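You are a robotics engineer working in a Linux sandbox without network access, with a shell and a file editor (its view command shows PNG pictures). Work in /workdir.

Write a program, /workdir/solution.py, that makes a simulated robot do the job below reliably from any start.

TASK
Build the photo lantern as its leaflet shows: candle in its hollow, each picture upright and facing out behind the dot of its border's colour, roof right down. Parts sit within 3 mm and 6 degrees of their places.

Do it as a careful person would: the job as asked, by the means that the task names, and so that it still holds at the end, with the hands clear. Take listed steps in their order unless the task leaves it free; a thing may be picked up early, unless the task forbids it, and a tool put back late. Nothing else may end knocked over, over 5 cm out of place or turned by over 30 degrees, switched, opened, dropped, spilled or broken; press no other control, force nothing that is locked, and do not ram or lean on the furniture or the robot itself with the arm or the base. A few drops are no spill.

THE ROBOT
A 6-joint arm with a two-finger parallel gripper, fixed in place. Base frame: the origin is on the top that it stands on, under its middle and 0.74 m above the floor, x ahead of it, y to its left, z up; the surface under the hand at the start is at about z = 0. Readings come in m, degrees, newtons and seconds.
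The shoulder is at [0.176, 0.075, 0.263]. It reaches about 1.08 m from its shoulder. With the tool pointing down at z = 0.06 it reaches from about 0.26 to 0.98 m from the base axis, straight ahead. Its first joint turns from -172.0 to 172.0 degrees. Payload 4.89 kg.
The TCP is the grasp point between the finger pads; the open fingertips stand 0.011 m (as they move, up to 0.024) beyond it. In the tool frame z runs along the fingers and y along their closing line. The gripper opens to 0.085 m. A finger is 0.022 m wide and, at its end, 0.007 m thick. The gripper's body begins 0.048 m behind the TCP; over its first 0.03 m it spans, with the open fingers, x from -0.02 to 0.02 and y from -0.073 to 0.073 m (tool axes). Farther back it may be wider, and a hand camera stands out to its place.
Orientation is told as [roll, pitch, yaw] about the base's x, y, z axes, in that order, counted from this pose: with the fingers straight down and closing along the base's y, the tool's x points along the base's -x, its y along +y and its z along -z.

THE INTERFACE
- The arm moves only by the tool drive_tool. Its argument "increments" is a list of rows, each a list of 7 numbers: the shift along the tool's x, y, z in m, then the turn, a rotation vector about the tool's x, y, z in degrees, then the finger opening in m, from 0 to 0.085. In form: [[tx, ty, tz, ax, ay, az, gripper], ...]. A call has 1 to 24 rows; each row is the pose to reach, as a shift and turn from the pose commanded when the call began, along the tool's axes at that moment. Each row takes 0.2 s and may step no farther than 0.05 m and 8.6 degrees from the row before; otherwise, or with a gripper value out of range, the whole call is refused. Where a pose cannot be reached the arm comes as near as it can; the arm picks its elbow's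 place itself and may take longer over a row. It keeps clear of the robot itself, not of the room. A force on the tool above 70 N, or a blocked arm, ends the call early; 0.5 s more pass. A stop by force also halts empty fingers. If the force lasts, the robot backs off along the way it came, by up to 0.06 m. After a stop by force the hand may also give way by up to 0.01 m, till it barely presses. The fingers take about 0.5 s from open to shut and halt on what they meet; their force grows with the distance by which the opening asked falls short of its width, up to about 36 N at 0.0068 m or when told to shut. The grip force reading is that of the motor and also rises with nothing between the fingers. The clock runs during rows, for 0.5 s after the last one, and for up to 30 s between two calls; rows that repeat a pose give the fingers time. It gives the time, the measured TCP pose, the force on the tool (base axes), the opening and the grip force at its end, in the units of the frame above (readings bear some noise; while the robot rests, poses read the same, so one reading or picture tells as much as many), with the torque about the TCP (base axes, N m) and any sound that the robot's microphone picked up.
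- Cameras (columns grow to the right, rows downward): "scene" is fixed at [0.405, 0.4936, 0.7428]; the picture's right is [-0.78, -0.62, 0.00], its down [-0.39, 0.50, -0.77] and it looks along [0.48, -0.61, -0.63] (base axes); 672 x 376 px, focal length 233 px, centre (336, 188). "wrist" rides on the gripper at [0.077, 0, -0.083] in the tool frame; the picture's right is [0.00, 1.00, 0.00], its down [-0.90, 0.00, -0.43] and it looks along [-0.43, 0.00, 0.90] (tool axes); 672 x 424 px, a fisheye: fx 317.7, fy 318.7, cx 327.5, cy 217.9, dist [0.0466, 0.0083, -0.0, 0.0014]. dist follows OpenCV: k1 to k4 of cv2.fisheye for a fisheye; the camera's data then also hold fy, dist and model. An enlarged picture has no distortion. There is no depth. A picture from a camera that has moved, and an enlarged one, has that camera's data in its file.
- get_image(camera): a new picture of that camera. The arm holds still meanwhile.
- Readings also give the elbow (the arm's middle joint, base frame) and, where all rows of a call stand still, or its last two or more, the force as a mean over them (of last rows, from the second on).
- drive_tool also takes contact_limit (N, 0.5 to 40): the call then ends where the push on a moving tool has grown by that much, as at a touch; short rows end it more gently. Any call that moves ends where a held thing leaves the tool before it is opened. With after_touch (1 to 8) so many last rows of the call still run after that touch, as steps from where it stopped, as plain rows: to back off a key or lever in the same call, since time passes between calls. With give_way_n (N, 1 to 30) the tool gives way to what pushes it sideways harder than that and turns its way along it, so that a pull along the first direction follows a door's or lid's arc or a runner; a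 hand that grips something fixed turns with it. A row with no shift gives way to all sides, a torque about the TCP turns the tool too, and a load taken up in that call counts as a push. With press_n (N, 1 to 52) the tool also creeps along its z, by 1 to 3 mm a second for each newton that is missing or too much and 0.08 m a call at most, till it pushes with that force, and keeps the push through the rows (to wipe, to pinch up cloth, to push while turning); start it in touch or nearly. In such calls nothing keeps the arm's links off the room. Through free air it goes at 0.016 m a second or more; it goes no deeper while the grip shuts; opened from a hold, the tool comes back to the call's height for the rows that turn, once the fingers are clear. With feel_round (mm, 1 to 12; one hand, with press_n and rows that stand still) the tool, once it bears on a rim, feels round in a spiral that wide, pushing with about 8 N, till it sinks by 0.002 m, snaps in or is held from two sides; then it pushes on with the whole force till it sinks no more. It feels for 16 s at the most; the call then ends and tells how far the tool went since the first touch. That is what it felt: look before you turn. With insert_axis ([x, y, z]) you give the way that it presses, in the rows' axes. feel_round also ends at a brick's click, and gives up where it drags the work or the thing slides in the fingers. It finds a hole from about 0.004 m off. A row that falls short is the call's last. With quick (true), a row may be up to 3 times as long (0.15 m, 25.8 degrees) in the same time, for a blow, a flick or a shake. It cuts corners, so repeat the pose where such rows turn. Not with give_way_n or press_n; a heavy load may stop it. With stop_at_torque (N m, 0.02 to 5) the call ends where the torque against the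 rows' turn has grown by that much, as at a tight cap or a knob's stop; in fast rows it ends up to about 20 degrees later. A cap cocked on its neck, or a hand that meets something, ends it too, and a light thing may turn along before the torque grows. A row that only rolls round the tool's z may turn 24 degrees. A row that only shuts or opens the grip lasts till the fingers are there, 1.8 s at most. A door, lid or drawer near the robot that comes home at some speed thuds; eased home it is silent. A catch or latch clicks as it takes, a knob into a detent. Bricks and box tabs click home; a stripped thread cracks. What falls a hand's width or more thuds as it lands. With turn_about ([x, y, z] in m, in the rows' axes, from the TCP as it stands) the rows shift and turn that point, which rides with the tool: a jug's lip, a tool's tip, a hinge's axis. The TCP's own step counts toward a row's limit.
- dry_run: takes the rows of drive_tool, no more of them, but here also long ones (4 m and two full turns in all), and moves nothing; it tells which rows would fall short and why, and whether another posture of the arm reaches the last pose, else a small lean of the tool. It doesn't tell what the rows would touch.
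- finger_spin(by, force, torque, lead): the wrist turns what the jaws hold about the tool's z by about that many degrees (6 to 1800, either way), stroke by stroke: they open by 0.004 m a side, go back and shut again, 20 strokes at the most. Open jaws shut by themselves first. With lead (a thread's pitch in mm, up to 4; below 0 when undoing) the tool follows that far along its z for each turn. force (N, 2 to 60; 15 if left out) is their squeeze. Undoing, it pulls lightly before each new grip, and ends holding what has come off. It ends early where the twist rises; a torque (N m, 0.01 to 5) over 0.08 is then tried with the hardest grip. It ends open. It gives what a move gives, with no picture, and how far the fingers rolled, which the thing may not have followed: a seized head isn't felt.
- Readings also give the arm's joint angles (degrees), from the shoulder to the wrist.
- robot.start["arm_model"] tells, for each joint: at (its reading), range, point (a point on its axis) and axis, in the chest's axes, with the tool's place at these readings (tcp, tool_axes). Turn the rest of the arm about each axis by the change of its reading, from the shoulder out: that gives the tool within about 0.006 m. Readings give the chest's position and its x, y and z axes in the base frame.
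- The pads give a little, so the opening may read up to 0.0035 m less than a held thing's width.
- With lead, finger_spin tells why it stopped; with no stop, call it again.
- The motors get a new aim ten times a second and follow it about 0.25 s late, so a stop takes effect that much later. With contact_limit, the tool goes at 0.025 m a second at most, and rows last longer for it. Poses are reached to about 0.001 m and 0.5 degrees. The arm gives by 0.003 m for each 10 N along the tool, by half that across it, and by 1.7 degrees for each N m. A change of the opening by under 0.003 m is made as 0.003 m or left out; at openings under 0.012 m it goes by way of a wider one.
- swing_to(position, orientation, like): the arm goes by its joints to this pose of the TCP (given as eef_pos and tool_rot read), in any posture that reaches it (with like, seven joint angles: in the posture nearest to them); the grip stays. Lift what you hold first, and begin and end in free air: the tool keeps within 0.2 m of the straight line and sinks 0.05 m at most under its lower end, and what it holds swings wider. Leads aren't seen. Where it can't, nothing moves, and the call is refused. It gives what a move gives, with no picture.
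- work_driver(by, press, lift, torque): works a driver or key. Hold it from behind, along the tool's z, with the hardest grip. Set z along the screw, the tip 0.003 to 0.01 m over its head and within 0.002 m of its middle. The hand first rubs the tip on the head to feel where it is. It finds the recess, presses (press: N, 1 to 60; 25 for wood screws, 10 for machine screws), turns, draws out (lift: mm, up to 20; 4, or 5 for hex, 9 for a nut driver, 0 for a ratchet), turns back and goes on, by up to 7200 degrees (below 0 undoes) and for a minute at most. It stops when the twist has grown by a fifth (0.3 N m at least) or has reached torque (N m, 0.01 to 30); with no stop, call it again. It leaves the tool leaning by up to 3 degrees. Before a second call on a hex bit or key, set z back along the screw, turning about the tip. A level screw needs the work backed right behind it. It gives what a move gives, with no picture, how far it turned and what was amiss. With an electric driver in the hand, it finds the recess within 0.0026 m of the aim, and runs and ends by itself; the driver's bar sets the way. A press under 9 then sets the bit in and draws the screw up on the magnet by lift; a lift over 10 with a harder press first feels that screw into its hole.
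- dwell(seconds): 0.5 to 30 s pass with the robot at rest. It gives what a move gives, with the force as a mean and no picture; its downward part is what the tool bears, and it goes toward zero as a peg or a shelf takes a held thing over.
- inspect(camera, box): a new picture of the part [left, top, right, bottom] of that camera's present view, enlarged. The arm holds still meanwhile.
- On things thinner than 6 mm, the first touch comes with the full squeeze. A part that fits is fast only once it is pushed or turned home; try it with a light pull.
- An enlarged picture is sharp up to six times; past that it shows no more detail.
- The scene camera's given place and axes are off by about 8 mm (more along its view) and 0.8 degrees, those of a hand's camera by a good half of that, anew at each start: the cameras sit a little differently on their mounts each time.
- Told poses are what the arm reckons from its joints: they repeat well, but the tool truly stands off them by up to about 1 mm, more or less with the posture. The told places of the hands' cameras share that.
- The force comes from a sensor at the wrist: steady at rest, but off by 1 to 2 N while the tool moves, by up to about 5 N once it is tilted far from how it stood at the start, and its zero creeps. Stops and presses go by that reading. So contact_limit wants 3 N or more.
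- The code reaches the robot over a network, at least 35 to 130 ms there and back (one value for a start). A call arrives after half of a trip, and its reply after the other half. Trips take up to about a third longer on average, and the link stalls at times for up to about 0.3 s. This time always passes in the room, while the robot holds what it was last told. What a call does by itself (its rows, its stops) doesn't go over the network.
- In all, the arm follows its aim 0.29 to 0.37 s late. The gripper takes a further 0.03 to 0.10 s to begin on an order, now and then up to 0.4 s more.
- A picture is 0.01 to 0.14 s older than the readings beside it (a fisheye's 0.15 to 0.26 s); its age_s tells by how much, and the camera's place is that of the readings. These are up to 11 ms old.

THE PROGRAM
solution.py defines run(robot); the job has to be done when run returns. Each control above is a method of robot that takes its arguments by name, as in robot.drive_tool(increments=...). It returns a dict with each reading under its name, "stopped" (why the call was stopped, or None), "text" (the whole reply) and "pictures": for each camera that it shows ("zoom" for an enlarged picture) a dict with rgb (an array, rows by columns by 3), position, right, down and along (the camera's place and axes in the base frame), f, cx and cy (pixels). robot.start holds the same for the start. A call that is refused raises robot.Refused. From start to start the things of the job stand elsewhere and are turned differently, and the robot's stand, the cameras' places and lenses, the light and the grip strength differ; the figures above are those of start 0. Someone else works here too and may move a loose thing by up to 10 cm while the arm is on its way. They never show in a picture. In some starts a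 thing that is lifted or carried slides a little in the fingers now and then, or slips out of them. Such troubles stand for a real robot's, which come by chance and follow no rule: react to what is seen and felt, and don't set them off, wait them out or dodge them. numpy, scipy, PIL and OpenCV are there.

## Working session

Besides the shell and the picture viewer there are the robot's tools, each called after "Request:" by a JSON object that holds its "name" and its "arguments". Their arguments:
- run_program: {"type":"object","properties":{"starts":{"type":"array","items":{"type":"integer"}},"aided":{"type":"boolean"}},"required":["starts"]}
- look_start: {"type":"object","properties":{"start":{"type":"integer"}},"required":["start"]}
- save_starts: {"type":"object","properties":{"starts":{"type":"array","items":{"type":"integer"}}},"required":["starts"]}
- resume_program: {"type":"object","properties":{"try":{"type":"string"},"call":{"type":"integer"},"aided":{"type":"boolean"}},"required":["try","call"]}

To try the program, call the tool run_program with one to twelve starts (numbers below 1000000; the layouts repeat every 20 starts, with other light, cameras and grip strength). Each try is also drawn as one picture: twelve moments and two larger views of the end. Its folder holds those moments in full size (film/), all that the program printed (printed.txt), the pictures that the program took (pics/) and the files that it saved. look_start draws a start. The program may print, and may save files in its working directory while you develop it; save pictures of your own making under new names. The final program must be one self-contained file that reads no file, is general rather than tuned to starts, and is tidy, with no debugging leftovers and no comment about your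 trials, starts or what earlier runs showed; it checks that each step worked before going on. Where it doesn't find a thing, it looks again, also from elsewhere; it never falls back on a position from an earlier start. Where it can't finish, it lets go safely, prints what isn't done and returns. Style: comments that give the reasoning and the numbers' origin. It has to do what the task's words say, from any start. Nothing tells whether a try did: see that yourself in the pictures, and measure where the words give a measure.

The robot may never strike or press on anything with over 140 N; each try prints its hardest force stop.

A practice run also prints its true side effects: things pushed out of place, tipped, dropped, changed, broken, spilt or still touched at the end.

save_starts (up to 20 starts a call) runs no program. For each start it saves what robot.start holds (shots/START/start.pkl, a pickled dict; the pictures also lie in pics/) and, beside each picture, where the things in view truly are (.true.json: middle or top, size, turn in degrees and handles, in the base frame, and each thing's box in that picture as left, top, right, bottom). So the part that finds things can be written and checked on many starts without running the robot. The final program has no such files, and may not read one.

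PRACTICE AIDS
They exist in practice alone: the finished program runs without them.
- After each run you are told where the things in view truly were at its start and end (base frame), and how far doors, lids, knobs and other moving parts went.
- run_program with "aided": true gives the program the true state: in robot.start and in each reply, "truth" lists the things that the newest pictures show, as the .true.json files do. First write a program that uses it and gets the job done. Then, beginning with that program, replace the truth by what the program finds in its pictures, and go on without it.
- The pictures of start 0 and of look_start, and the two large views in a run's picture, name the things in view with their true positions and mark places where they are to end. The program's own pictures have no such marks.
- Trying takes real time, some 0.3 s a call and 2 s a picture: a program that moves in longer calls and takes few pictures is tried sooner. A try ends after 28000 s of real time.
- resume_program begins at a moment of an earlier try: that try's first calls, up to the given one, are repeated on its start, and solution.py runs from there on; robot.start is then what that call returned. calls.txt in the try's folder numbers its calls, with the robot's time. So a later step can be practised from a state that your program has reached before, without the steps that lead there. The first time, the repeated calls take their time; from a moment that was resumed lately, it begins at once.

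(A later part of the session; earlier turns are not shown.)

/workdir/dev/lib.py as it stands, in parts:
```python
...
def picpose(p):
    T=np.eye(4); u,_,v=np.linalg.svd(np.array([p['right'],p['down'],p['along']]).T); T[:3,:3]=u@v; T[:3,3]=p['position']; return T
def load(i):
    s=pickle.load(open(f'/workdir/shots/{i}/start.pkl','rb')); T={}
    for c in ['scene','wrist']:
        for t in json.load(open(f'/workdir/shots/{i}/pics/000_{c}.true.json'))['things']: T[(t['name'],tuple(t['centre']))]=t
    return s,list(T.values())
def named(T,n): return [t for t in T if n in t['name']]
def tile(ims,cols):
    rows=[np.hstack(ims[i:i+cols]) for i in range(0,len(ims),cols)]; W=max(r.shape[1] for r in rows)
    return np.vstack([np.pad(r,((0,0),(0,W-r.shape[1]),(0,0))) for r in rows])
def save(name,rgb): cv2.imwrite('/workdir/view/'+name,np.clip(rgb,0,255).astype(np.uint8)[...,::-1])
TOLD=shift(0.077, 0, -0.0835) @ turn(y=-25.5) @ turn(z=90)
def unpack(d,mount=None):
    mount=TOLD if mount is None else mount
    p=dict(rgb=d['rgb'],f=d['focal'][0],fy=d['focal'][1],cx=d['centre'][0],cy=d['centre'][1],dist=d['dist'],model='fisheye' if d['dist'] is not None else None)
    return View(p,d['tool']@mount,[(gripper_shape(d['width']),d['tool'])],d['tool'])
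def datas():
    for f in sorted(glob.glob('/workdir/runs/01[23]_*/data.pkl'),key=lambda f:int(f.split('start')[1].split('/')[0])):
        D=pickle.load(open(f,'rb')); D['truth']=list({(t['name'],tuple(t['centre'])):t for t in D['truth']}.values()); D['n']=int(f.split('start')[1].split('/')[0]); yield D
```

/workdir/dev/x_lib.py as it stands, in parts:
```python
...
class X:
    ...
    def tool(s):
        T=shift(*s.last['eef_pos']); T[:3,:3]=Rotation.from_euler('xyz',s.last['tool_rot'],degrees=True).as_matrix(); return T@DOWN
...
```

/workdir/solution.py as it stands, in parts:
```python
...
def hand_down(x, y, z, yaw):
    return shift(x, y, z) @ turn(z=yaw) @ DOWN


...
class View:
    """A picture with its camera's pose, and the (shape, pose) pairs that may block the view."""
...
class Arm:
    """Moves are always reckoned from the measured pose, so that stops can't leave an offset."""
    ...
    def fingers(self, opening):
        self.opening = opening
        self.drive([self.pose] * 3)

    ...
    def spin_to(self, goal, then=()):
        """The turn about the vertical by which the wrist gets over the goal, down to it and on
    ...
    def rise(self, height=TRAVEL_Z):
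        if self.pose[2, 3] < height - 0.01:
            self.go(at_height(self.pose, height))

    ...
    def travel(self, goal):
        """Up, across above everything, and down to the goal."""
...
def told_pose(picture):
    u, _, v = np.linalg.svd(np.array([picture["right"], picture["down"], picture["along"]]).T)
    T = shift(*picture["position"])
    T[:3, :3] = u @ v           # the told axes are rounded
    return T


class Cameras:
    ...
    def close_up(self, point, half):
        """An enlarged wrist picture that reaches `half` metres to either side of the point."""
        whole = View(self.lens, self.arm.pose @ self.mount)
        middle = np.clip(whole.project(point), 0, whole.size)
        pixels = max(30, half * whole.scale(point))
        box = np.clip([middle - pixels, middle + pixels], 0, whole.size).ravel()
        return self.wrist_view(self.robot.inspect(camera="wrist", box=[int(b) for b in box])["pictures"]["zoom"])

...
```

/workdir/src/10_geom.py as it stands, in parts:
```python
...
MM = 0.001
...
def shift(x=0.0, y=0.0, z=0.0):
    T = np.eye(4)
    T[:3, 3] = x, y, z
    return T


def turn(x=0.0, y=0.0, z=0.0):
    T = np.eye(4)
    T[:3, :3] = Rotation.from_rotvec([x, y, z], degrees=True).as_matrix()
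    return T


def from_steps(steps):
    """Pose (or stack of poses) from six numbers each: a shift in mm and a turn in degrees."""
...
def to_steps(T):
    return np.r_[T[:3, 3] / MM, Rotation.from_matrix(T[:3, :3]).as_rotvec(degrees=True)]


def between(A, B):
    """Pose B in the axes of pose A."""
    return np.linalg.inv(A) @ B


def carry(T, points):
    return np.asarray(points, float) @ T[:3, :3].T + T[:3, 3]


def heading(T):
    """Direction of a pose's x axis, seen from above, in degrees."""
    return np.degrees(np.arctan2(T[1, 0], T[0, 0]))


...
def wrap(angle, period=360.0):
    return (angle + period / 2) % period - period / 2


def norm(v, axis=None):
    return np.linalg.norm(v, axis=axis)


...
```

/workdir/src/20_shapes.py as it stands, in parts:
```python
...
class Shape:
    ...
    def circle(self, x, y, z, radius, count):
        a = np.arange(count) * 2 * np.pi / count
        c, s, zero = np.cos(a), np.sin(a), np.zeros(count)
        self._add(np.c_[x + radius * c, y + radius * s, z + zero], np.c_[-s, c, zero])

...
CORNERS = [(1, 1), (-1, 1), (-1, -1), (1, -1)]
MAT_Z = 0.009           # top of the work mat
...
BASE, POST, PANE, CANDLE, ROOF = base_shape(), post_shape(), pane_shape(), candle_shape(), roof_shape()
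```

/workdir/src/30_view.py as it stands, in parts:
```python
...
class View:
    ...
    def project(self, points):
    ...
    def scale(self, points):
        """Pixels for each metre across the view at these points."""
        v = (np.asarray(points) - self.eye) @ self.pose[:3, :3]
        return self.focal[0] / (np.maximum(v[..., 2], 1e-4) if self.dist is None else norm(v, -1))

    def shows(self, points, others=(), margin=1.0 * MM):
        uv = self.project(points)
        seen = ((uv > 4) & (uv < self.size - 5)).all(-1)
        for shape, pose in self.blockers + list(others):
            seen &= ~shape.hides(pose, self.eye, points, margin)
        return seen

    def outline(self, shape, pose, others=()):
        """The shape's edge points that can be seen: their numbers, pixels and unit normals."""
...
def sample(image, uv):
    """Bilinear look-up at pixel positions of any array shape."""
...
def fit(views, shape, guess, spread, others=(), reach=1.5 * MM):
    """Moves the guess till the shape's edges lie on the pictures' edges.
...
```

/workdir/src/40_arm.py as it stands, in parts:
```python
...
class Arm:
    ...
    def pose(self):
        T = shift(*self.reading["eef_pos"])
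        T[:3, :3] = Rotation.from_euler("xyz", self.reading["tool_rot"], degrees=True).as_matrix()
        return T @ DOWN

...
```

View /workdir/view/a.png

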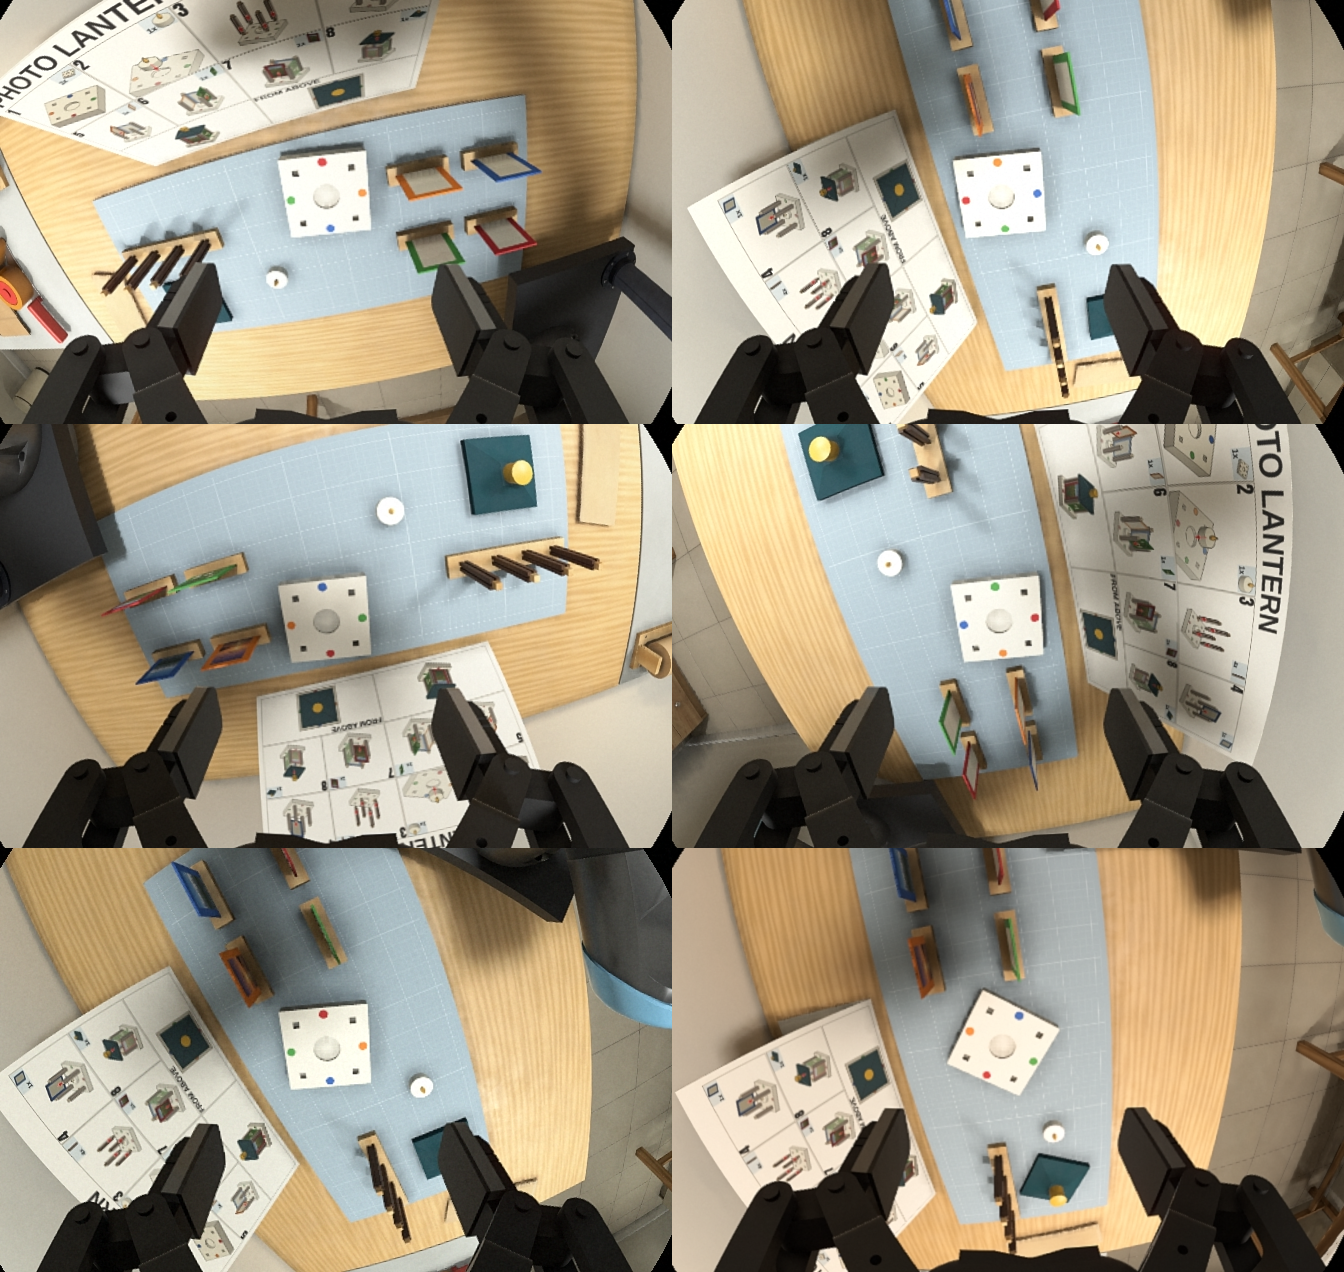

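```bash
cd /workdir; cat > dev/t2.py <<'E'
exec(open('dev/lib.py').read())
def calibrate(views,B,mount):
    seen=[]
    for v in views:
        T,q=fit([v],BASE,B,[8,8,8,2,2,3],reach=8*MM); T,q=fit([v],BASE,T,[8,8,8,2,2,3])
        idx=v.outline(BASE,T)[0]; seen.append((v,idx,v.project(carry(T,BASE.points[idx])),q))
    def misses(x):
        r=[]
        for v,idx,uv,q in seen:
            v.pose=v.tool@from_steps(x[:6])@mount; v.eye=v.pose[:3,3]
            r.append((v.project(carry(B@from_steps(x[6:]),BASE.points[idx]))-uv).ravel()/v.scale(B[:3,3])/MM)
        return np.concatenate(r)
    o=least_squares(misses,np.zeros(12),diff_step=1e-3,x_scale=1.0)
    o=least_squares(misses,np.zeros(12))
    return from_steps(o.x[:6])@mount,B@from_steps(o.x[6:]),np.sqrt(np.mean(o.fun**2)),[s[3] for s in seen],o.x
M={}
for D in datas():
    b=named(D['truth'],'lantern base')[0]; B=shift(*b['centre'][:2],.035)@turn(z=b['yaw'])
    t=time.time(); m,B2,rms,q,x=calibrate([unpack(d) for d in D['cal']],B,TOLD); M[D['n']]=m
    print(D['n'],to_steps(between(TOLD,m)),x[6:],'%.2f'%rms,np.array(q),'%.1fs'%(time.time()-t))
pickle.dump(M,open('dev/mounts.pkl','wb'))
E
python3 dev/t2.py
```

```text
2 [ 0.68 -0.93  8.1   0.11 -0.54 -0.06] [-0.19  0.09 -0.01 -0.05  0.06 -0.41] 0.08 [1. 1. 1. 1. 1. 1. 1.] 0.4s
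3 [-1.46 -4.7   3.14  0.08 -0.11  0.04] [ 0.13  0.64  0.18  0.08 -0.08 -0.19] 0.11 [1. 1. 1. 1. 1. 1. 1.] 0.4s
6 [ 0.45 -0.88 -8.1   0.03 -0.09  0.24] [-0.37 -0.24  0.13  0.1  -0.04 -0.49] 0.06 [1.   0.99 1.   1.   1.   1.   1.  ] 0.4s
10 [ -0.83  -4.53 -10.15   0.21   0.09  -0.14] [-0.24 -0.19 -0.16 -0.04 -0.07 -0.18] 0.14 [1. 1. 1. 1. 1. 1. 1.] 0.4s
14 [-0.28 -3.02  7.91 -0.34 -0.21  0.13] [ 1.83 -0.    1.2   0.05 -0.28 -0.05] 0.08 [1. 1. 1. 1. 1. 1. 1.] 0.4s
15 [ 3.3  -1.97 -0.11  0.25 -0.2   0.49] [-0.35  0.27 -0.27  0.15  0.24 -0.33] 0.14 [1. 1. 1. 1. 1. 1. 1.] 0.3s
18 [-0.04  2.72 -1.29 -0.33  0.03 -0.32] [-0.1   0.39  0.36  0.04 -0.06  0.26] 0.08 [1. 1. 1. 1. 1. 1. 1.] 0.4s
29 [-2.02 -0.26  1.61  0.05  0.22  0.28] [ 0.29  0.53 -0.35  0.01  0.22  0.09] 0.25 [1. 1. 1. 1. 1. 1. 1.] 0.3s
32 [-2.5  -2.4   2.63 -0.47  0.14  0.4 ] [ 0.15 -0.4  -0.25  0.04  0.06  0.49] 0.09 [1. 1. 1. 1. 1. 1. 1.] 0.3s
35 [-7.08  5.66 -2.41  0.45  0.28  0.1 ] [-1.23  0.18 -0.54  0.05  0.04 -0.59] 0.11 [1.   0.99 1.   1.   1.   1.   1.  ] 0.3s
37 [ 1.01  4.51 11.68  0.04  0.03  0.18] [-0.19 -0.07  0.63  0.05 -0.02  0.37] 0.10 [1. 1. 1. 1. 1. 1. 1.] 0.4s
39 [-0.95  0.18 -2.23  0.32  0.14 -0.31] [-0.1  -0.14  0.06  0.01 -0.02 -0.08] 0.08 [1. 1. 1. 1. 1. 1. 1.] 0.3s
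```

```bash
cd /workdir; cat > dev/t3.py <<'E'
exec(open('dev/lib.py').read())
M=pickle.load(open('dev/mounts.pkl','rb'))
def mat_colour(v,c):
    g=np.mgrid[-.2:.2:41j,-.2:.2:41j].reshape(2,-1).T; P=np.c_[g+c[:2],np.full(len(g),MAT_Z)]; P=P[v.shows(P)]
    px=np.log(sample(v.rgb,v.project(P))+12); px=px[px.mean(1)>np.quantile(px.mean(1),.2)]; b=px[:,2]-px[:,0]
    return np.median(px[b>np.quantile(b,.7)],0)
from collections import defaultdict
S=defaultdict(list)
for D in datas():
    T=D['truth']; b=named(T,'lantern base')[0]; B=shift(*b['centre'][:2],.035)@turn(z=b['yaw'])
    for d in D['survey']:
        v=unpack(d,M[D['n']]); m=mat_colour(v,B[:3,3]); S['matabs'].append([[m.mean(),m[0]-m[1],m[2]-m[1]]])
        def add(name,T,pts):
            P=carry(T,np.array(pts,float)*MM); P=P[v.shows(P,margin=.004)]
            if len(P):
                c=np.log(sample(v.rgb,v.project(P))+12)-m; S[name].append([np.median(np.c_[c.mean(1),c[:,0]-c[:,1],c[:,2]-c[:,1]],0)])
        def pose(t,z): return shift(*t['centre'][:2],z)@turn(z=t['yaw'])
        add('white',B,[(28,0,0),(0,28,0),(-28,0,0),(0,-28,0)])
        for n,p in zip('g b o r'.split(),[(52.5,0,0),(0,52.5,0),(-52.5,0,0),(0,-52.5,0)]): add('dot'+n,B,[p])
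        add('hole',B,[(40*i,40*j,0) for i,j in CORNERS])
        for t in named(T,'post'): add('post',pose(t,.023),[(0,0,z) for z in range(10,90,10)]); add('tenon',pose(t,.023),[(0,0,109)])
        for n in 'lake sunset daisy poppy'.split():
            P=pose(named(T,n)[0],.058)@turn(x=1.8)@shift(z=-.049)
            add(n+'top',P,[(x,0,96) for x in range(-30,31,10)]); add(n+'side',P,[(x,0,z) for x in(-33,33) for z in range(30,90,10)])
            add('stand',P,[(x,y,14) for x in(-20,0,20) for y in (-9,9)])
        t=named(T,'candle')[0]; add('candle',pose(t,.009),[(13,0,16),(0,13,16),(-13,0,16),(0,-13,16)]); add('flame',pose(t,.009),[(0,0,29)])
        t=named(T,'roof')[0]; add('roof',pose(t,.009),[(40*i,40*j,18) for i,j in CORNERS]); add('knob',pose(t,.009),[(0,0,67)])
for k,x in S.items():
    x=np.vstack(x); q=np.quantile(x,[.02,.15,.5,.85,.98],0); print('%-11s'%k,'L',q[:,0],' r-g',q[:,1],' b-g',q[:,2])
E
python3 dev/t3.py
```

```text
matabs      L [5.17 5.23 5.29 5.37 5.41]  r-g [-0.1  -0.1  -0.07 -0.03 -0.02]  b-g [-0.02 -0.02  0.02  0.03  0.07]
white       L [-0.13 -0.07  0.21  0.24  0.25]  r-g [0.06 0.08 0.1  0.12 0.12]  b-g [-0.13 -0.13 -0.09 -0.07 -0.03]
dotg        L [-0.85 -0.71 -0.44 -0.39 -0.33]  r-g [-0.47 -0.45 -0.42 -0.38 -0.28]  b-g [-0.66 -0.65 -0.63 -0.58 -0.5 ]
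dotb        L [-0.92 -0.74 -0.44 -0.4  -0.35]  r-g [-0.3  -0.29 -0.28 -0.23 -0.18]  b-g [0.33 0.41 0.43 0.44 0.46]
doto        L [-0.84 -0.61 -0.34 -0.28 -0.25]  r-g [0.48 0.51 0.56 0.64 0.67]  b-g [-0.78 -0.75 -0.7  -0.65 -0.62]
dotr        L [-1.04 -0.95 -0.62 -0.52 -0.5 ]  r-g [0.91 0.98 1.06 1.11 1.12]  b-g [-0.09 -0.08 -0.05 -0.03 -0.01]
hole        L [-1.32 -1.14 -0.84 -0.69 -0.46]  r-g [0.11 0.12 0.13 0.14 0.15]  b-g [-0.2  -0.18 -0.16 -0.14 -0.12]
post        L [-1.61 -1.5  -1.31 -1.05 -0.81]  r-g [0.2  0.25 0.31 0.36 0.37]  b-g [-0.36 -0.31 -0.25 -0.17 -0.14]
tenon       L [-0.51 -0.12  0.    0.11  0.15]  r-g [0.1  0.17 0.24 0.27 0.29]  b-g [-0.42 -0.38 -0.34 -0.29 -0.24]
laketop     L [-1.14 -0.98 -0.7  -0.45 -0.3 ]  r-g [-0.32 -0.22 -0.1   0.12  0.16]  b-g [-0.03  0.03  0.21  0.35  0.42]
lakeside    L [-1.38 -1.19 -0.98 -0.67 -0.54]  r-g [-0.24 -0.17 -0.07  0.11  0.17]  b-g [-0.09 -0.04  0.21  0.34  0.37]
stand       L [-1.23 -1.11 -0.94 -0.7  -0.51]  r-g [0.08 0.21 0.27 0.32 0.41]  b-g [-0.45 -0.41 -0.37 -0.26 -0.13]
sunsettop   L [-1.03 -0.73 -0.48 -0.27 -0.16]  r-g [0.31 0.4  0.48 0.58 0.61]  b-g [-0.63 -0.57 -0.44 -0.32 -0.2 ]
sunsetside  L [-1.15 -0.99 -0.85 -0.67 -0.52]  r-g [0.39 0.46 0.57 0.63 0.65]  b-g [-0.76 -0.7  -0.58 -0.4  -0.34]
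daisytop    L [-0.88 -0.76 -0.57 -0.41 -0.23]  r-g [-0.38 -0.34 -0.27 -0.19 -0.09]  b-g [-0.55 -0.51 -0.47 -0.36 -0.23]
daisyside   L [-1.16 -1.12 -1.01 -0.86 -0.39]  r-g [-0.42 -0.38 -0.24 -0.15 -0.02]  b-g [-0.66 -0.62 -0.55 -0.49 -0.44]
poppytop    L [-1.25 -1.02 -0.82 -0.6  -0.23]  r-g [0.42 0.62 0.77 0.94 1.04]  b-g [-0.3  -0.24 -0.15 -0.03 -0.01]
poppyside   L [-1.39 -1.3  -1.14 -0.92 -0.65]  r-g [0.4  0.55 0.71 0.98 1.1 ]  b-g [-0.27 -0.24 -0.18 -0.08 -0.03]
candle      L [0.18 0.21 0.27 0.3  0.32]  r-g [0.02 0.06 0.07 0.09 0.1 ]  b-g [-0.1  -0.06 -0.03 -0.03 -0.02]
flame       L [-0.25 -0.15 -0.02  0.13  0.18]  r-g [0.11 0.13 0.16 0.22 0.24]  b-g [-0.44 -0.37 -0.24 -0.16 -0.11]
roof        L [-1.1  -0.89 -0.85 -0.81 -0.71]  r-g [-0.39 -0.38 -0.36 -0.33 -0.26]  b-g [-0.04  0.02  0.03  0.04  0.04]
knob        L [-0.27 -0.08  0.    0.04  0.08]  r-g [0.1  0.13 0.19 0.24 0.28]  b-g [-0.82 -0.75 -0.59 -0.54 -0.49]
```

```bash
cd /workdir; cat > src/35_paint.py <<'E'

# ---------------------------------------------------------------------------------------------
# Finding things by their colours.
# ---------------------------------------------------------------------------------------------

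# A colour is told by three logarithms, which shade and exposure hardly change: brightness,
# red/green and blue/green, each relative to the mat. The limits lie halfway between the kit's
# colours and those of the mat and the wood, whose ratios are about (0.25, -0.35).
ANY = (-9, 9)
PAINTS = {
    "mat": ((-0.8, 0.25), (-0.06, 0.05), (-0.05, 0.07)),
    "white": ((0.1, 9), (-0.02, 0.16), (-0.2, 0.05)),
    "green": (ANY, (-9, -0.12), (-9, -0.25)),
    "blue": (ANY, (-9, 0.05), (0.13, 9)),
    "orange": (ANY, (0.4, 9), (-9, -0.38)),
    "red": (ANY, (0.48, 9), (-0.33, 9)),
    "brown": ((-9, -0.85), (0.15, 0.45), (-0.42, -0.1)),
    "teal": ((-9, -0.4), (-9, -0.2), (-0.15, 0.15)),
    "yellow": ((-0.6, 9), (0.0, 0.36), (-9, -0.47)),
}
SOFTNESS = np.array([0.06, 0.025, 0.025])       # about the grain in those three figures
SIDE_COLOURS = ["green", "blue", "orange", "red"]   # the leaflet's dots, anticlockwise from +x


def tones(rgb):
    logs = np.log(rgb + 12)         # the 12 calms the grain in the darkest parts
    return np.stack([logs.mean(-1), logs[..., 0] - logs[..., 1], logs[..., 2] - logs[..., 1]], -1)


def likeness(tone, paint):
    """From 0 to 1: how well tones, relative to the mat, suit a paint."""
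    low, high = np.array(PAINTS[paint]).T
    inside = np.minimum(tone - low, high - tone) / SOFTNESS
    return (0.5 + 0.5 * np.tanh(inside / 2)).prod(-1).astype(np.float32)


def plane(middle, radius, step, z):
    ticks = np.arange(-radius, radius + step / 2, step)
    x, y = np.meshgrid(middle[0] + ticks, middle[1] + ticks, indexing="ij")
    return np.stack([x, y, np.full_like(x, z)], -1)


def mat_tone(view, near):
    """The mat is the bluest of the large bright areas round a point on it."""
    points = plane(near, 0.2, 0.005, MAT_Z).reshape(-1, 3)
    points = points[view.shows(points)]
    if len(points) < 100:
        return None
    tone = tones(sample(view.rgb, view.project(points)))
    tone = tone[tone[:, 0] > np.quantile(tone[:, 0], 0.2)]
    blueness = tone[:, 2] - tone[:, 1]
    return np.median(tone[blueness > np.quantile(blueness, 0.7)], 0)


def ring(radius, z, count=8):
    a = np.arange(count) * 2 * np.pi / count
    return np.c_[radius * np.cos(a), radius * np.sin(a), np.full(count, z)]


def frame(half, z):
    return np.array([(half * i, half * j, z) for i in (-1, -0.5, 0, 0.5, 1) for j in (-1, -0.5, 0, 0.5, 1)
                     if max(abs(i), abs(j)) == 1])


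# Marks say where a part shows which paint: (paint, weight, points in mm). A weight below 0 is for
# places just beside the part, so that a larger patch of the same colour doesn't pass for it.
CANDLE_MARKS = [("white", 1, ring(13, 16)), ("white", -1, ring(27, 8))]
ROOF_MARKS = [("teal", 0.7, frame(47, 15)), ("teal", -0.7, frame(63, 8)), ("yellow", 0.3, ring(8, 67))]
POST_MARKS = [("brown", 1, [(0, 0, z) for z in range(10, 100, 16)]),
              ("brown", -1, np.vstack([ring(18, z, 4) for z in (26, 74)]))]


def pane_marks(colour):
    border = [(x, 0, 96) for x in range(-30, 31, 10)] + [(x, 0, z) for x in (-33, 33) for z in (32, 48, 64, 80)]
    beside = [(x, 0, z) for x in (-46, 46) for z in (64, 96)]
    return [(colour, 1, border), (colour, -0.7, beside)]


class Survey:
    """Several views laid over each other on level planes, where only real things coincide."""

    def __init__(self, views, middle, radius, step, on_mat):
        self.middle, self.radius, self.step = middle, radius, step
        mats = [mat_tone(view, on_mat) for view in views]
        self.views = [(view, tones(view.rgb) - mat) for view, mat in zip(views, mats) if mat is not None]
        self.samples = {}

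    def layer(self, paint, z):
        """How much each point of the plane at this height looks like the paint, over all views."""
        if z not in self.samples:
            points = plane(self.middle, self.radius, self.step, z)
            self.samples[z] = [(sample(tone.astype(np.float32), view.project(points)),
                                view.shows(points.reshape(-1, 3)).reshape(points.shape[:2]))
                               for view, tone in self.views]
        total = sum(likeness(tone, paint) * seen for tone, seen in self.samples[z])
        return total / np.maximum(sum(seen for _, seen in self.samples[z]), min(len(self.views), 1.5))

    def search(self, marks, rest, headings, count=1):
        """The best (score, pose) pairs for a part that rests so, turned to any of the headings."""
        groups = [(paint, weight / len(points), carry(rest, np.array(points) * MM)) for paint, weight, points in marks]
        spots = [(paint, weight, p[:2], round(p[2], 3)) for paint, weight, points in groups for p in points]
        pad = int(max(norm(xy) for _, _, xy, _ in spots) / self.step) + 2
        layers = {key: np.pad(self.layer(*key), pad) for key in {(paint, z) for paint, _, _, z in spots}}
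        size = len(plane(self.middle, self.radius, self.step, 0))
        scores = np.zeros((len(headings), size, size), np.float32)
        for score, angle in zip(scores, headings):
            R = turn(z=angle)[:2, :2]
            for paint, weight, xy, z in spots:
                i, j = pad + np.round(R @ xy / self.step).astype(int)
                score += weight * layers[paint, z][i:i + size, j:j + size]
        best, found = scores.max(0), []
        for _ in range(count):
            i, j = np.unravel_index(best.argmax(), best.shape)
            x, y = self.middle[:2] - self.radius + np.array([i, j]) * self.step
            found.append((float(best[i, j]), shift(x, y) @ turn(z=headings[scores[:, i, j].argmax()]) @ rest))
            cv2.circle(best, (int(j), int(i)), int(0.03 / self.step), -1, -1)
        return found

    def mat_outline(self):
        """The corners of the smallest rectangle round the largest patch of mat."""
        mask = cv2.morphologyEx(np.uint8(self.layer("mat", MAT_Z) > 0.25), cv2.MORPH_OPEN, np.ones((3, 3)))
        labels = cv2.connectedComponents(cv2.dilate(mask, np.ones((7, 7))))[1] * mask
        cells = np.argwhere(labels == np.bincount(labels[labels > 0], minlength=2).argmax())
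        return cv2.boxPoints(cv2.minAreaRect(np.float32(self.middle[:2] - self.radius + cells * self.step)))

E
cat > dev/t4.py <<'E'
exec(open('dev/lib.py').read())
M=pickle.load(open('dev/mounts.pkl','rb')); ims=[]
for D in datas():
    T=D['truth']; b=named(T,'lantern base')[0]; B=shift(*b['centre'][:2],.035)@turn(z=b['yaw'])
    t=time.time(); views=[unpack(d,M[D['n']]) for d in D['survey']]
    S=Survey(views,B[:3,3],.54,.003,B[:3,3]); out='%2d'%D['n']
    def rep(name,res,n=1,per=0):
        tr=named(T,name); e=[min(norm(P[:2,3]-t['centre'][:2]) for t in tr)*1000 for s,P in res[:n]]
        return ' |%s %.2f/%.2f e%.0f'%(name[:4],res[n-1][0],res[n][0],max(e))+(' a%.0f'%wrap(heading(res[0][1])-tr[0]['yaw'],per) if per else '')
    out+=rep('candle',S.search(CANDLE_MARKS,shift(z=MAT_Z),[0],2))
    out+=rep('roof',S.search(ROOF_MARKS,shift(z=MAT_Z),np.arange(0,90,5),2),1,90)
    out+=rep('post',S.search(POST_MARKS,shift(z=.023),[0],5),4)
    for n,c in zip('daisy lake sunset poppy'.split(),SIDE_COLOURS): out+=rep(n,S.search(pane_marks(c),shift(z=MAT_Z),np.arange(0,180,5),2),1,180)
    m=S.mat_outline(); print(out,'mat %.2f %.2f'%(norm(m[0]-m[1]),norm(m[1]-m[2])),'%.0fs'%(time.time()-t))
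    ims.append(np.stack([S.layer('mat',MAT_Z),S.layer('white',.025),S.layer('brown',.081)],-1)*255)
save('a.png',tile(ims,4))
E
python3 dev/t4.py
```

```text
 2 |cand 0.74/0.40 e1 |roof 0.84/0.29 e1 a0 |post 0.62/0.30 e10 |dais 0.81/0.33 e2 a0 |lake 0.68/0.31 e2 a0 |suns 0.74/0.36 e1 a0 |popp 0.73/0.33 e1 a0 mat 0.34 0.75 13s
 3 |cand 0.80/0.37 e3 |roof 0.87/0.29 e3 a1 |post 0.64/0.33 e6 |dais 0.82/0.37 e1 a0 |lake 0.50/0.33 e3 a0 |suns 0.62/0.52 e3 a0 |popp 0.68/0.47 e2 a0 mat 0.34 0.75 12s
 6 |cand 0.79/0.37 e4 |roof 0.86/0.28 e1 a2 |post 0.51/0.34 e8 |dais 0.81/0.34 e3 a-1 |lake 0.54/0.29 e1 a4 |suns 0.74/0.33 e1 a-1 |popp 0.75/0.42 e5 a-1 mat 0.34 0.75 12s
10 |cand 0.80/0.44 e4 |roof 0.82/0.28 e4 a0 |post 0.62/0.35 e4 |dais 0.75/0.26 e2 a0 |lake 0.46/0.32 e2 a0 |suns 0.58/0.38 e3 a0 |popp 0.69/0.35 e2 a0 mat 0.34 0.75 12s
14 |cand 0.81/0.34 e4 |roof 0.90/0.32 e7 a1 |post 0.59/0.34 e11 |dais 0.70/0.30 e2 a-1 |lake 0.49/0.26 e4 a-1 |suns 0.63/0.33 e2 a-1 |popp 0.69/0.30 e2 a-1 mat 0.76 0.34 11s
15 |cand 0.81/0.44 e0 |roof 0.81/0.29 e4 a-4 |post 0.59/0.31 e3 |dais 0.55/0.26 e2 a0 |lake 0.59/0.27 e1 a0 |suns 0.69/0.39 e3 a0 |popp 0.76/0.35 e2 a0 mat 0.75 0.34 10s
18 |cand 0.70/0.42 e4 |roof 0.83/0.30 e2 a1 |post 0.46/0.33 e8 |dais 0.88/0.35 e1 a1 |lake 0.57/0.30 e3 a1 |suns 0.80/0.32 e3 a1 |popp 0.79/0.43 e4 a1 mat 0.75 0.34 10s
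29 |cand 0.70/0.44 e3 |roof 0.89/0.31 e1 a-5 |post 0.63/0.41 e7 |dais 0.86/0.31 e2 a0 |lake 0.66/0.29 e0 a0 |suns 0.65/0.50 e4 a5 |popp 0.70/0.35 e3 a0 mat 0.34 0.76 10s
32 |cand 0.66/0.41 e4 |roof 0.81/0.30 e1 a-1 |post 0.57/0.35 e6 |dais 0.90/0.34 e2 a-1 |lake 0.61/0.32 e2 a-1 |suns 0.70/0.33 e1 a-1 |popp 0.83/0.43 e3 a-1 mat 0.34 0.75 10s
35 |cand 0.80/0.46 e3 |roof 0.85/0.30 e4 a-4 |post 0.63/0.35 e4 |dais 0.77/0.30 e2 a0 |lake 0.52/0.33 e1 a0 |suns 0.63/0.36 e5 a0 |popp 0.76/0.34 e2 a0 mat 0.75 0.34 10s
37 |cand 0.75/0.43 e2 |roof 0.81/0.30 e2 a-5 |post 0.57/0.47 e7 |dais 0.73/0.34 e0 a0 |lake 0.46/0.31 e1 a0 |suns 0.72/0.32 e1 a0 |popp 0.71/0.34 e0 a0 mat 0.34 0.75 10s
39 |cand 0.82/0.38 e4 |roof 0.87/0.27 e1 a1 |post 0.63/0.39 e8 |dais 0.85/0.37 e1 a0 |lake 0.58/0.29 e1 a0 |suns 0.72/0.63 e1 a0 |popp 0.66/0.40 e3 a0 mat 0.34 0.75 10s
```

View /workdir/view/a.png

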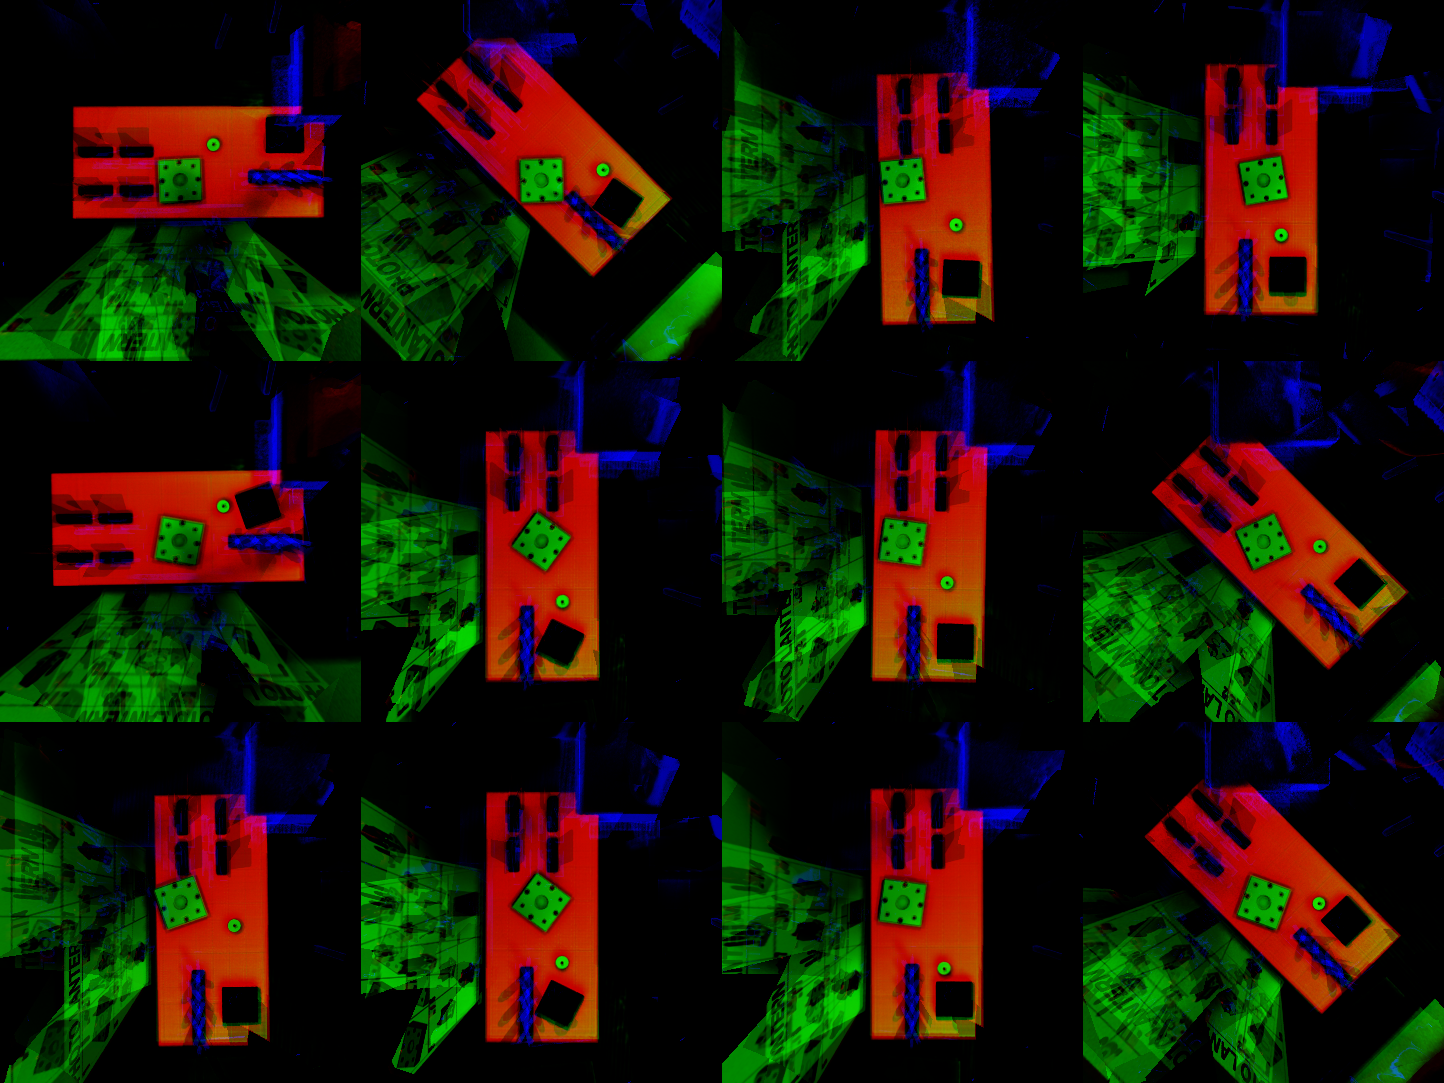

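```bash
cd /workdir; cat > dev/x_exp.py <<'E'
import pickle,time
def run(robot):
    arm=Arm(robot); cam=Cameras(robot,arm); D=dict(truth=list(robot.start['truth']),hand=[],shots={})
    def pack(v): return dict(rgb=v.rgb.astype(np.uint8),tool=v.tool,focal=v.focal,centre=v.centre,dist=v.dist,width=arm.width)
    sc=robot.start['pictures']['scene']; S=View(sc,told_pose(sc))
    for yaw,g in ((0,.085),(90,.04),(90,0)):
        arm.opening=g; arm.travel(hand_down(.45,.12,.45,yaw)); u=S.project(carry(arm.pose,[0,0,-.1])); h=70
        p=robot.inspect(camera='scene',box=[int(u[0]-h*1.7),int(max(0,u[1]-h)),int(u[0]+h*1.7),int(u[1]+h)])['pictures']['zoom']; D['hand'].append((p,arm.pose,arm.width))
    arm.fingers(.04)
    def pos(n,k=0): return [t for t in robot.start['truth'] if n in t['name']][k]['centre']
    for n,z,h,zs,yaws in (('daisy',.15,.07,.06,(45,135,-45)),('candle',.1,.035,.025,(135,)),('roof',.13,.08,.04,(135,90)),('post',.18,.07,.07,(45,135))):
        for yaw in yaws:
            p=pos(n,-1); arm.travel(hand_down(p[0],p[1],z,yaw)); D['shots'][n,yaw]=pack(cam.close_up(np.array([p[0],p[1],zs]),h))
    arm.rise()
    for x,y in ((.241,-.186),(.142,-.253)):
      for yaw in ((45,-135) if x>.2 else (0,180)):
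        out=[]
        for tilt in (-30,-20,-10,0,10,20,30):
            zs=[z for z in (.095,.1,.105,.11,.115,.12,.125,.13,.14,.15) if arm.spin_to(hand_down(x,y,z,yaw)@turn(y=tilt)) is not None]
            out.append((tilt,zs[0] if zs else None))
        print(x,y,yaw,out)
    pickle.dump(D,open('data.pkl','wb'))
E
cat src/[1-5]*.py dev/x_exp.py > solution.py
```

```text
(no output)
```

Request:
{"name": "run_program", "arguments": {"starts": [0], "aided": true}}

```text
start 0: the program crashed; ended at 14 s after 16 calls; force stops 0; side effects: none; picture: runs/014_start0/film.png
truly, at the start (base frame, m): plaster lantern base middle [0.48, 0.009, 0.022], turned 47.0 degrees; battery candle middle [0.56, 0.161, 0.027], turned -50.0 degrees; grooved post middle [0.749, 0.213, 0.073], turned -135.0 degrees; grooved post middle [0.711, 0.175, 0.073], turned -135.0 degrees; grooved post middle [0.672, 0.136, 0.073], turned -135.0 degrees; grooved post middle [0.634, 0.098, 0.073], turned -135.0 degrees; lake pane middle [0.323, -0.268, 0.058], turned -135.0 degrees; sunset pane middle [0.408, -0.183, 0.058], turned -135.0 degrees; daisy pane middle [0.326, -0.101, 0.058], turned -135.0 degrees; poppy pane middle [0.241, -0.186, 0.058], turned -135.0 degrees; lantern roof middle [0.603, 0.244, 0.043], turned -135.0 degrees; photo lantern leaflet middle [0.701, -0.186, 0.133], turned -136.0 degrees
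truly, at the end (base frame, m): plaster lantern base middle [0.48, 0.009, 0.022], turned 47.0 degrees; battery candle middle [0.56, 0.161, 0.027], turned -50.0 degrees; grooved post middle [0.749, 0.213, 0.073], turned -135.0 degrees; grooved post middle [0.711, 0.175, 0.073], turned -135.0 degrees; grooved post middle [0.672, 0.136, 0.073], turned -135.0 degrees; grooved post middle [0.634, 0.098, 0.073], turned -135.0 degrees; lake pane middle [0.323, -0.268, 0.058], turned -135.0 degrees; sunset pane middle [0.408, -0.183, 0.058], turned -135.0 degrees; daisy pane middle [0.326, -0.101, 0.058], turned -135.0 degrees; poppy pane middle [0.241, -0.186, 0.058], turned -135.0 degrees; lantern roof middle [0.603, 0.244, 0.043], turned -135.0 degrees; photo lantern project board middle [0.479, 0.007, 0.013], turned -135.0 degrees; photo lantern leaflet middle [0.701, -0.186, 0.133], turned -136.0 degrees
Traceback (most recent call last):
  File "solution.py", line 639, in run
    p=pos(n,-1); arm.travel(hand_down(p[0],p[1],z,yaw)); D['shots'][n,yaw]=pack(cam.close_up(np.array([p[0],p[1],zs]),h))
                 ~~~~~~~~~~^^^^^^^^^^^^^^^^^^^^^^^^^^^^
  File "solution.py", line 584, in travel
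    raise Trouble("a pose is out of reach")
<run_path>.Trouble: a pose is out of reach
```

```bash
cd /workdir; sed -i "s/(45,135,-45)/(45,-45,-135)/" dev/x_exp.py; cat src/[1-5]*.py dev/x_exp.py > solution.py
```

```text
(no output)
```

Request:
{"name": "run_program", "arguments": {"starts": [0], "aided": true}}

```text
start 0: the program crashed; ended at 28 s after 26 calls; force stops 0; side effects: none; picture: runs/015_start0/film.png
truly, at the start (base frame, m): plaster lantern base middle [0.48, 0.009, 0.022], turned 47.0 degrees; battery candle middle [0.56, 0.161, 0.027], turned -50.0 degrees; grooved post middle [0.749, 0.213, 0.073], turned -135.0 degrees; grooved post middle [0.711, 0.175, 0.073], turned -135.0 degrees; grooved post middle [0.672, 0.136, 0.073], turned -135.0 degrees; grooved post middle [0.634, 0.098, 0.073], turned -135.0 degrees; lake pane middle [0.323, -0.268, 0.058], turned -135.0 degrees; sunset pane middle [0.408, -0.183, 0.058], turned -135.0 degrees; daisy pane middle [0.326, -0.101, 0.058], turned -135.0 degrees; poppy pane middle [0.241, -0.186, 0.058], turned -135.0 degrees; lantern roof middle [0.603, 0.244, 0.043], turned -135.0 degrees; photo lantern leaflet middle [0.701, -0.186, 0.133], turned -136.0 degrees
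truly, at the end (base frame, m): plaster lantern base middle [0.48, 0.009, 0.022], turned 47.0 degrees; battery candle middle [0.56, 0.161, 0.027], turned -50.0 degrees; grooved post middle [0.749, 0.213, 0.073], turned -135.0 degrees; grooved post middle [0.711, 0.175, 0.073], turned -135.0 degrees; grooved post middle [0.672, 0.136, 0.073], turned -135.0 degrees; grooved post middle [0.634, 0.098, 0.073], turned -135.0 degrees; lake pane middle [0.323, -0.268, 0.058], turned -135.0 degrees; sunset pane middle [0.408, -0.183, 0.058], turned -135.0 degrees; daisy pane middle [0.326, -0.101, 0.058], turned -135.0 degrees; poppy pane middle [0.241, -0.186, 0.058], turned -135.0 degrees; lantern roof middle [0.603, 0.244, 0.043], turned -135.0 degrees; photo lantern project board middle [0.479, 0.007, 0.013], turned -135.0 degrees; photo lantern leaflet middle [0.701, -0.186, 0.133], turned -136.0 degrees
Traceback (most recent call last):
  File "solution.py", line 639, in run
    p=pos(n,-1); arm.travel(hand_down(p[0],p[1],z,yaw)); D['shots'][n,yaw]=pack(cam.close_up(np.array([p[0],p[1],zs]),h))
                 ~~~~~~~~~~^^^^^^^^^^^^^^^^^^^^^^^^^^^^
  File "solution.py", line 584, in travel
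    raise Trouble("a pose is out of reach")
<run_path>.Trouble: a pose is out of reach
```

```bash
cd /workdir; cat > dev/t5.py <<'E'
exec(open('dev/lib.py').read())
D=pickle.load(open('runs/015_start0/data.pkl','rb')); ims=[]
for p,T,w in D['hand']:
    v=View(p,picpose(p)); im=cv2.resize(p['rgb'],None,fx=2,fy=2,interpolation=cv2.INTER_CUBIC); im=np.uint8(255*(im/255.)**.6)
    for x in range(-40,141,20):
        for z in range(-240,41,20):
            u=v.project(carry(T,np.array([x,0,z])*MM))*2; cv2.circle(im,tuple(np.int32(u)),2,(255,0,0) if x and z else (0,255,0),-1)
    ims.append(im[:,350:1000])
save('a.png',tile(ims,3))
save('b.png',tile([cv2.resize(d['rgb'],(480,480),interpolation=cv2.INTER_AREA) for d in D['shots'].values()],4))
E
python3 dev/t5.py
```

```text
Traceback (most recent call last):
  File "/workdir/dev/t5.py", line 2, in <module>
    D=pickle.load(open('runs/015_start0/data.pkl','rb')); ims=[]
                  ~~~~^^^^^^^^^^^^^^^^^^^^^^^^^^^^^^^^^
FileNotFoundError: [Errno 2] No such file or directory: 'runs/015_start0/data.pkl'
```

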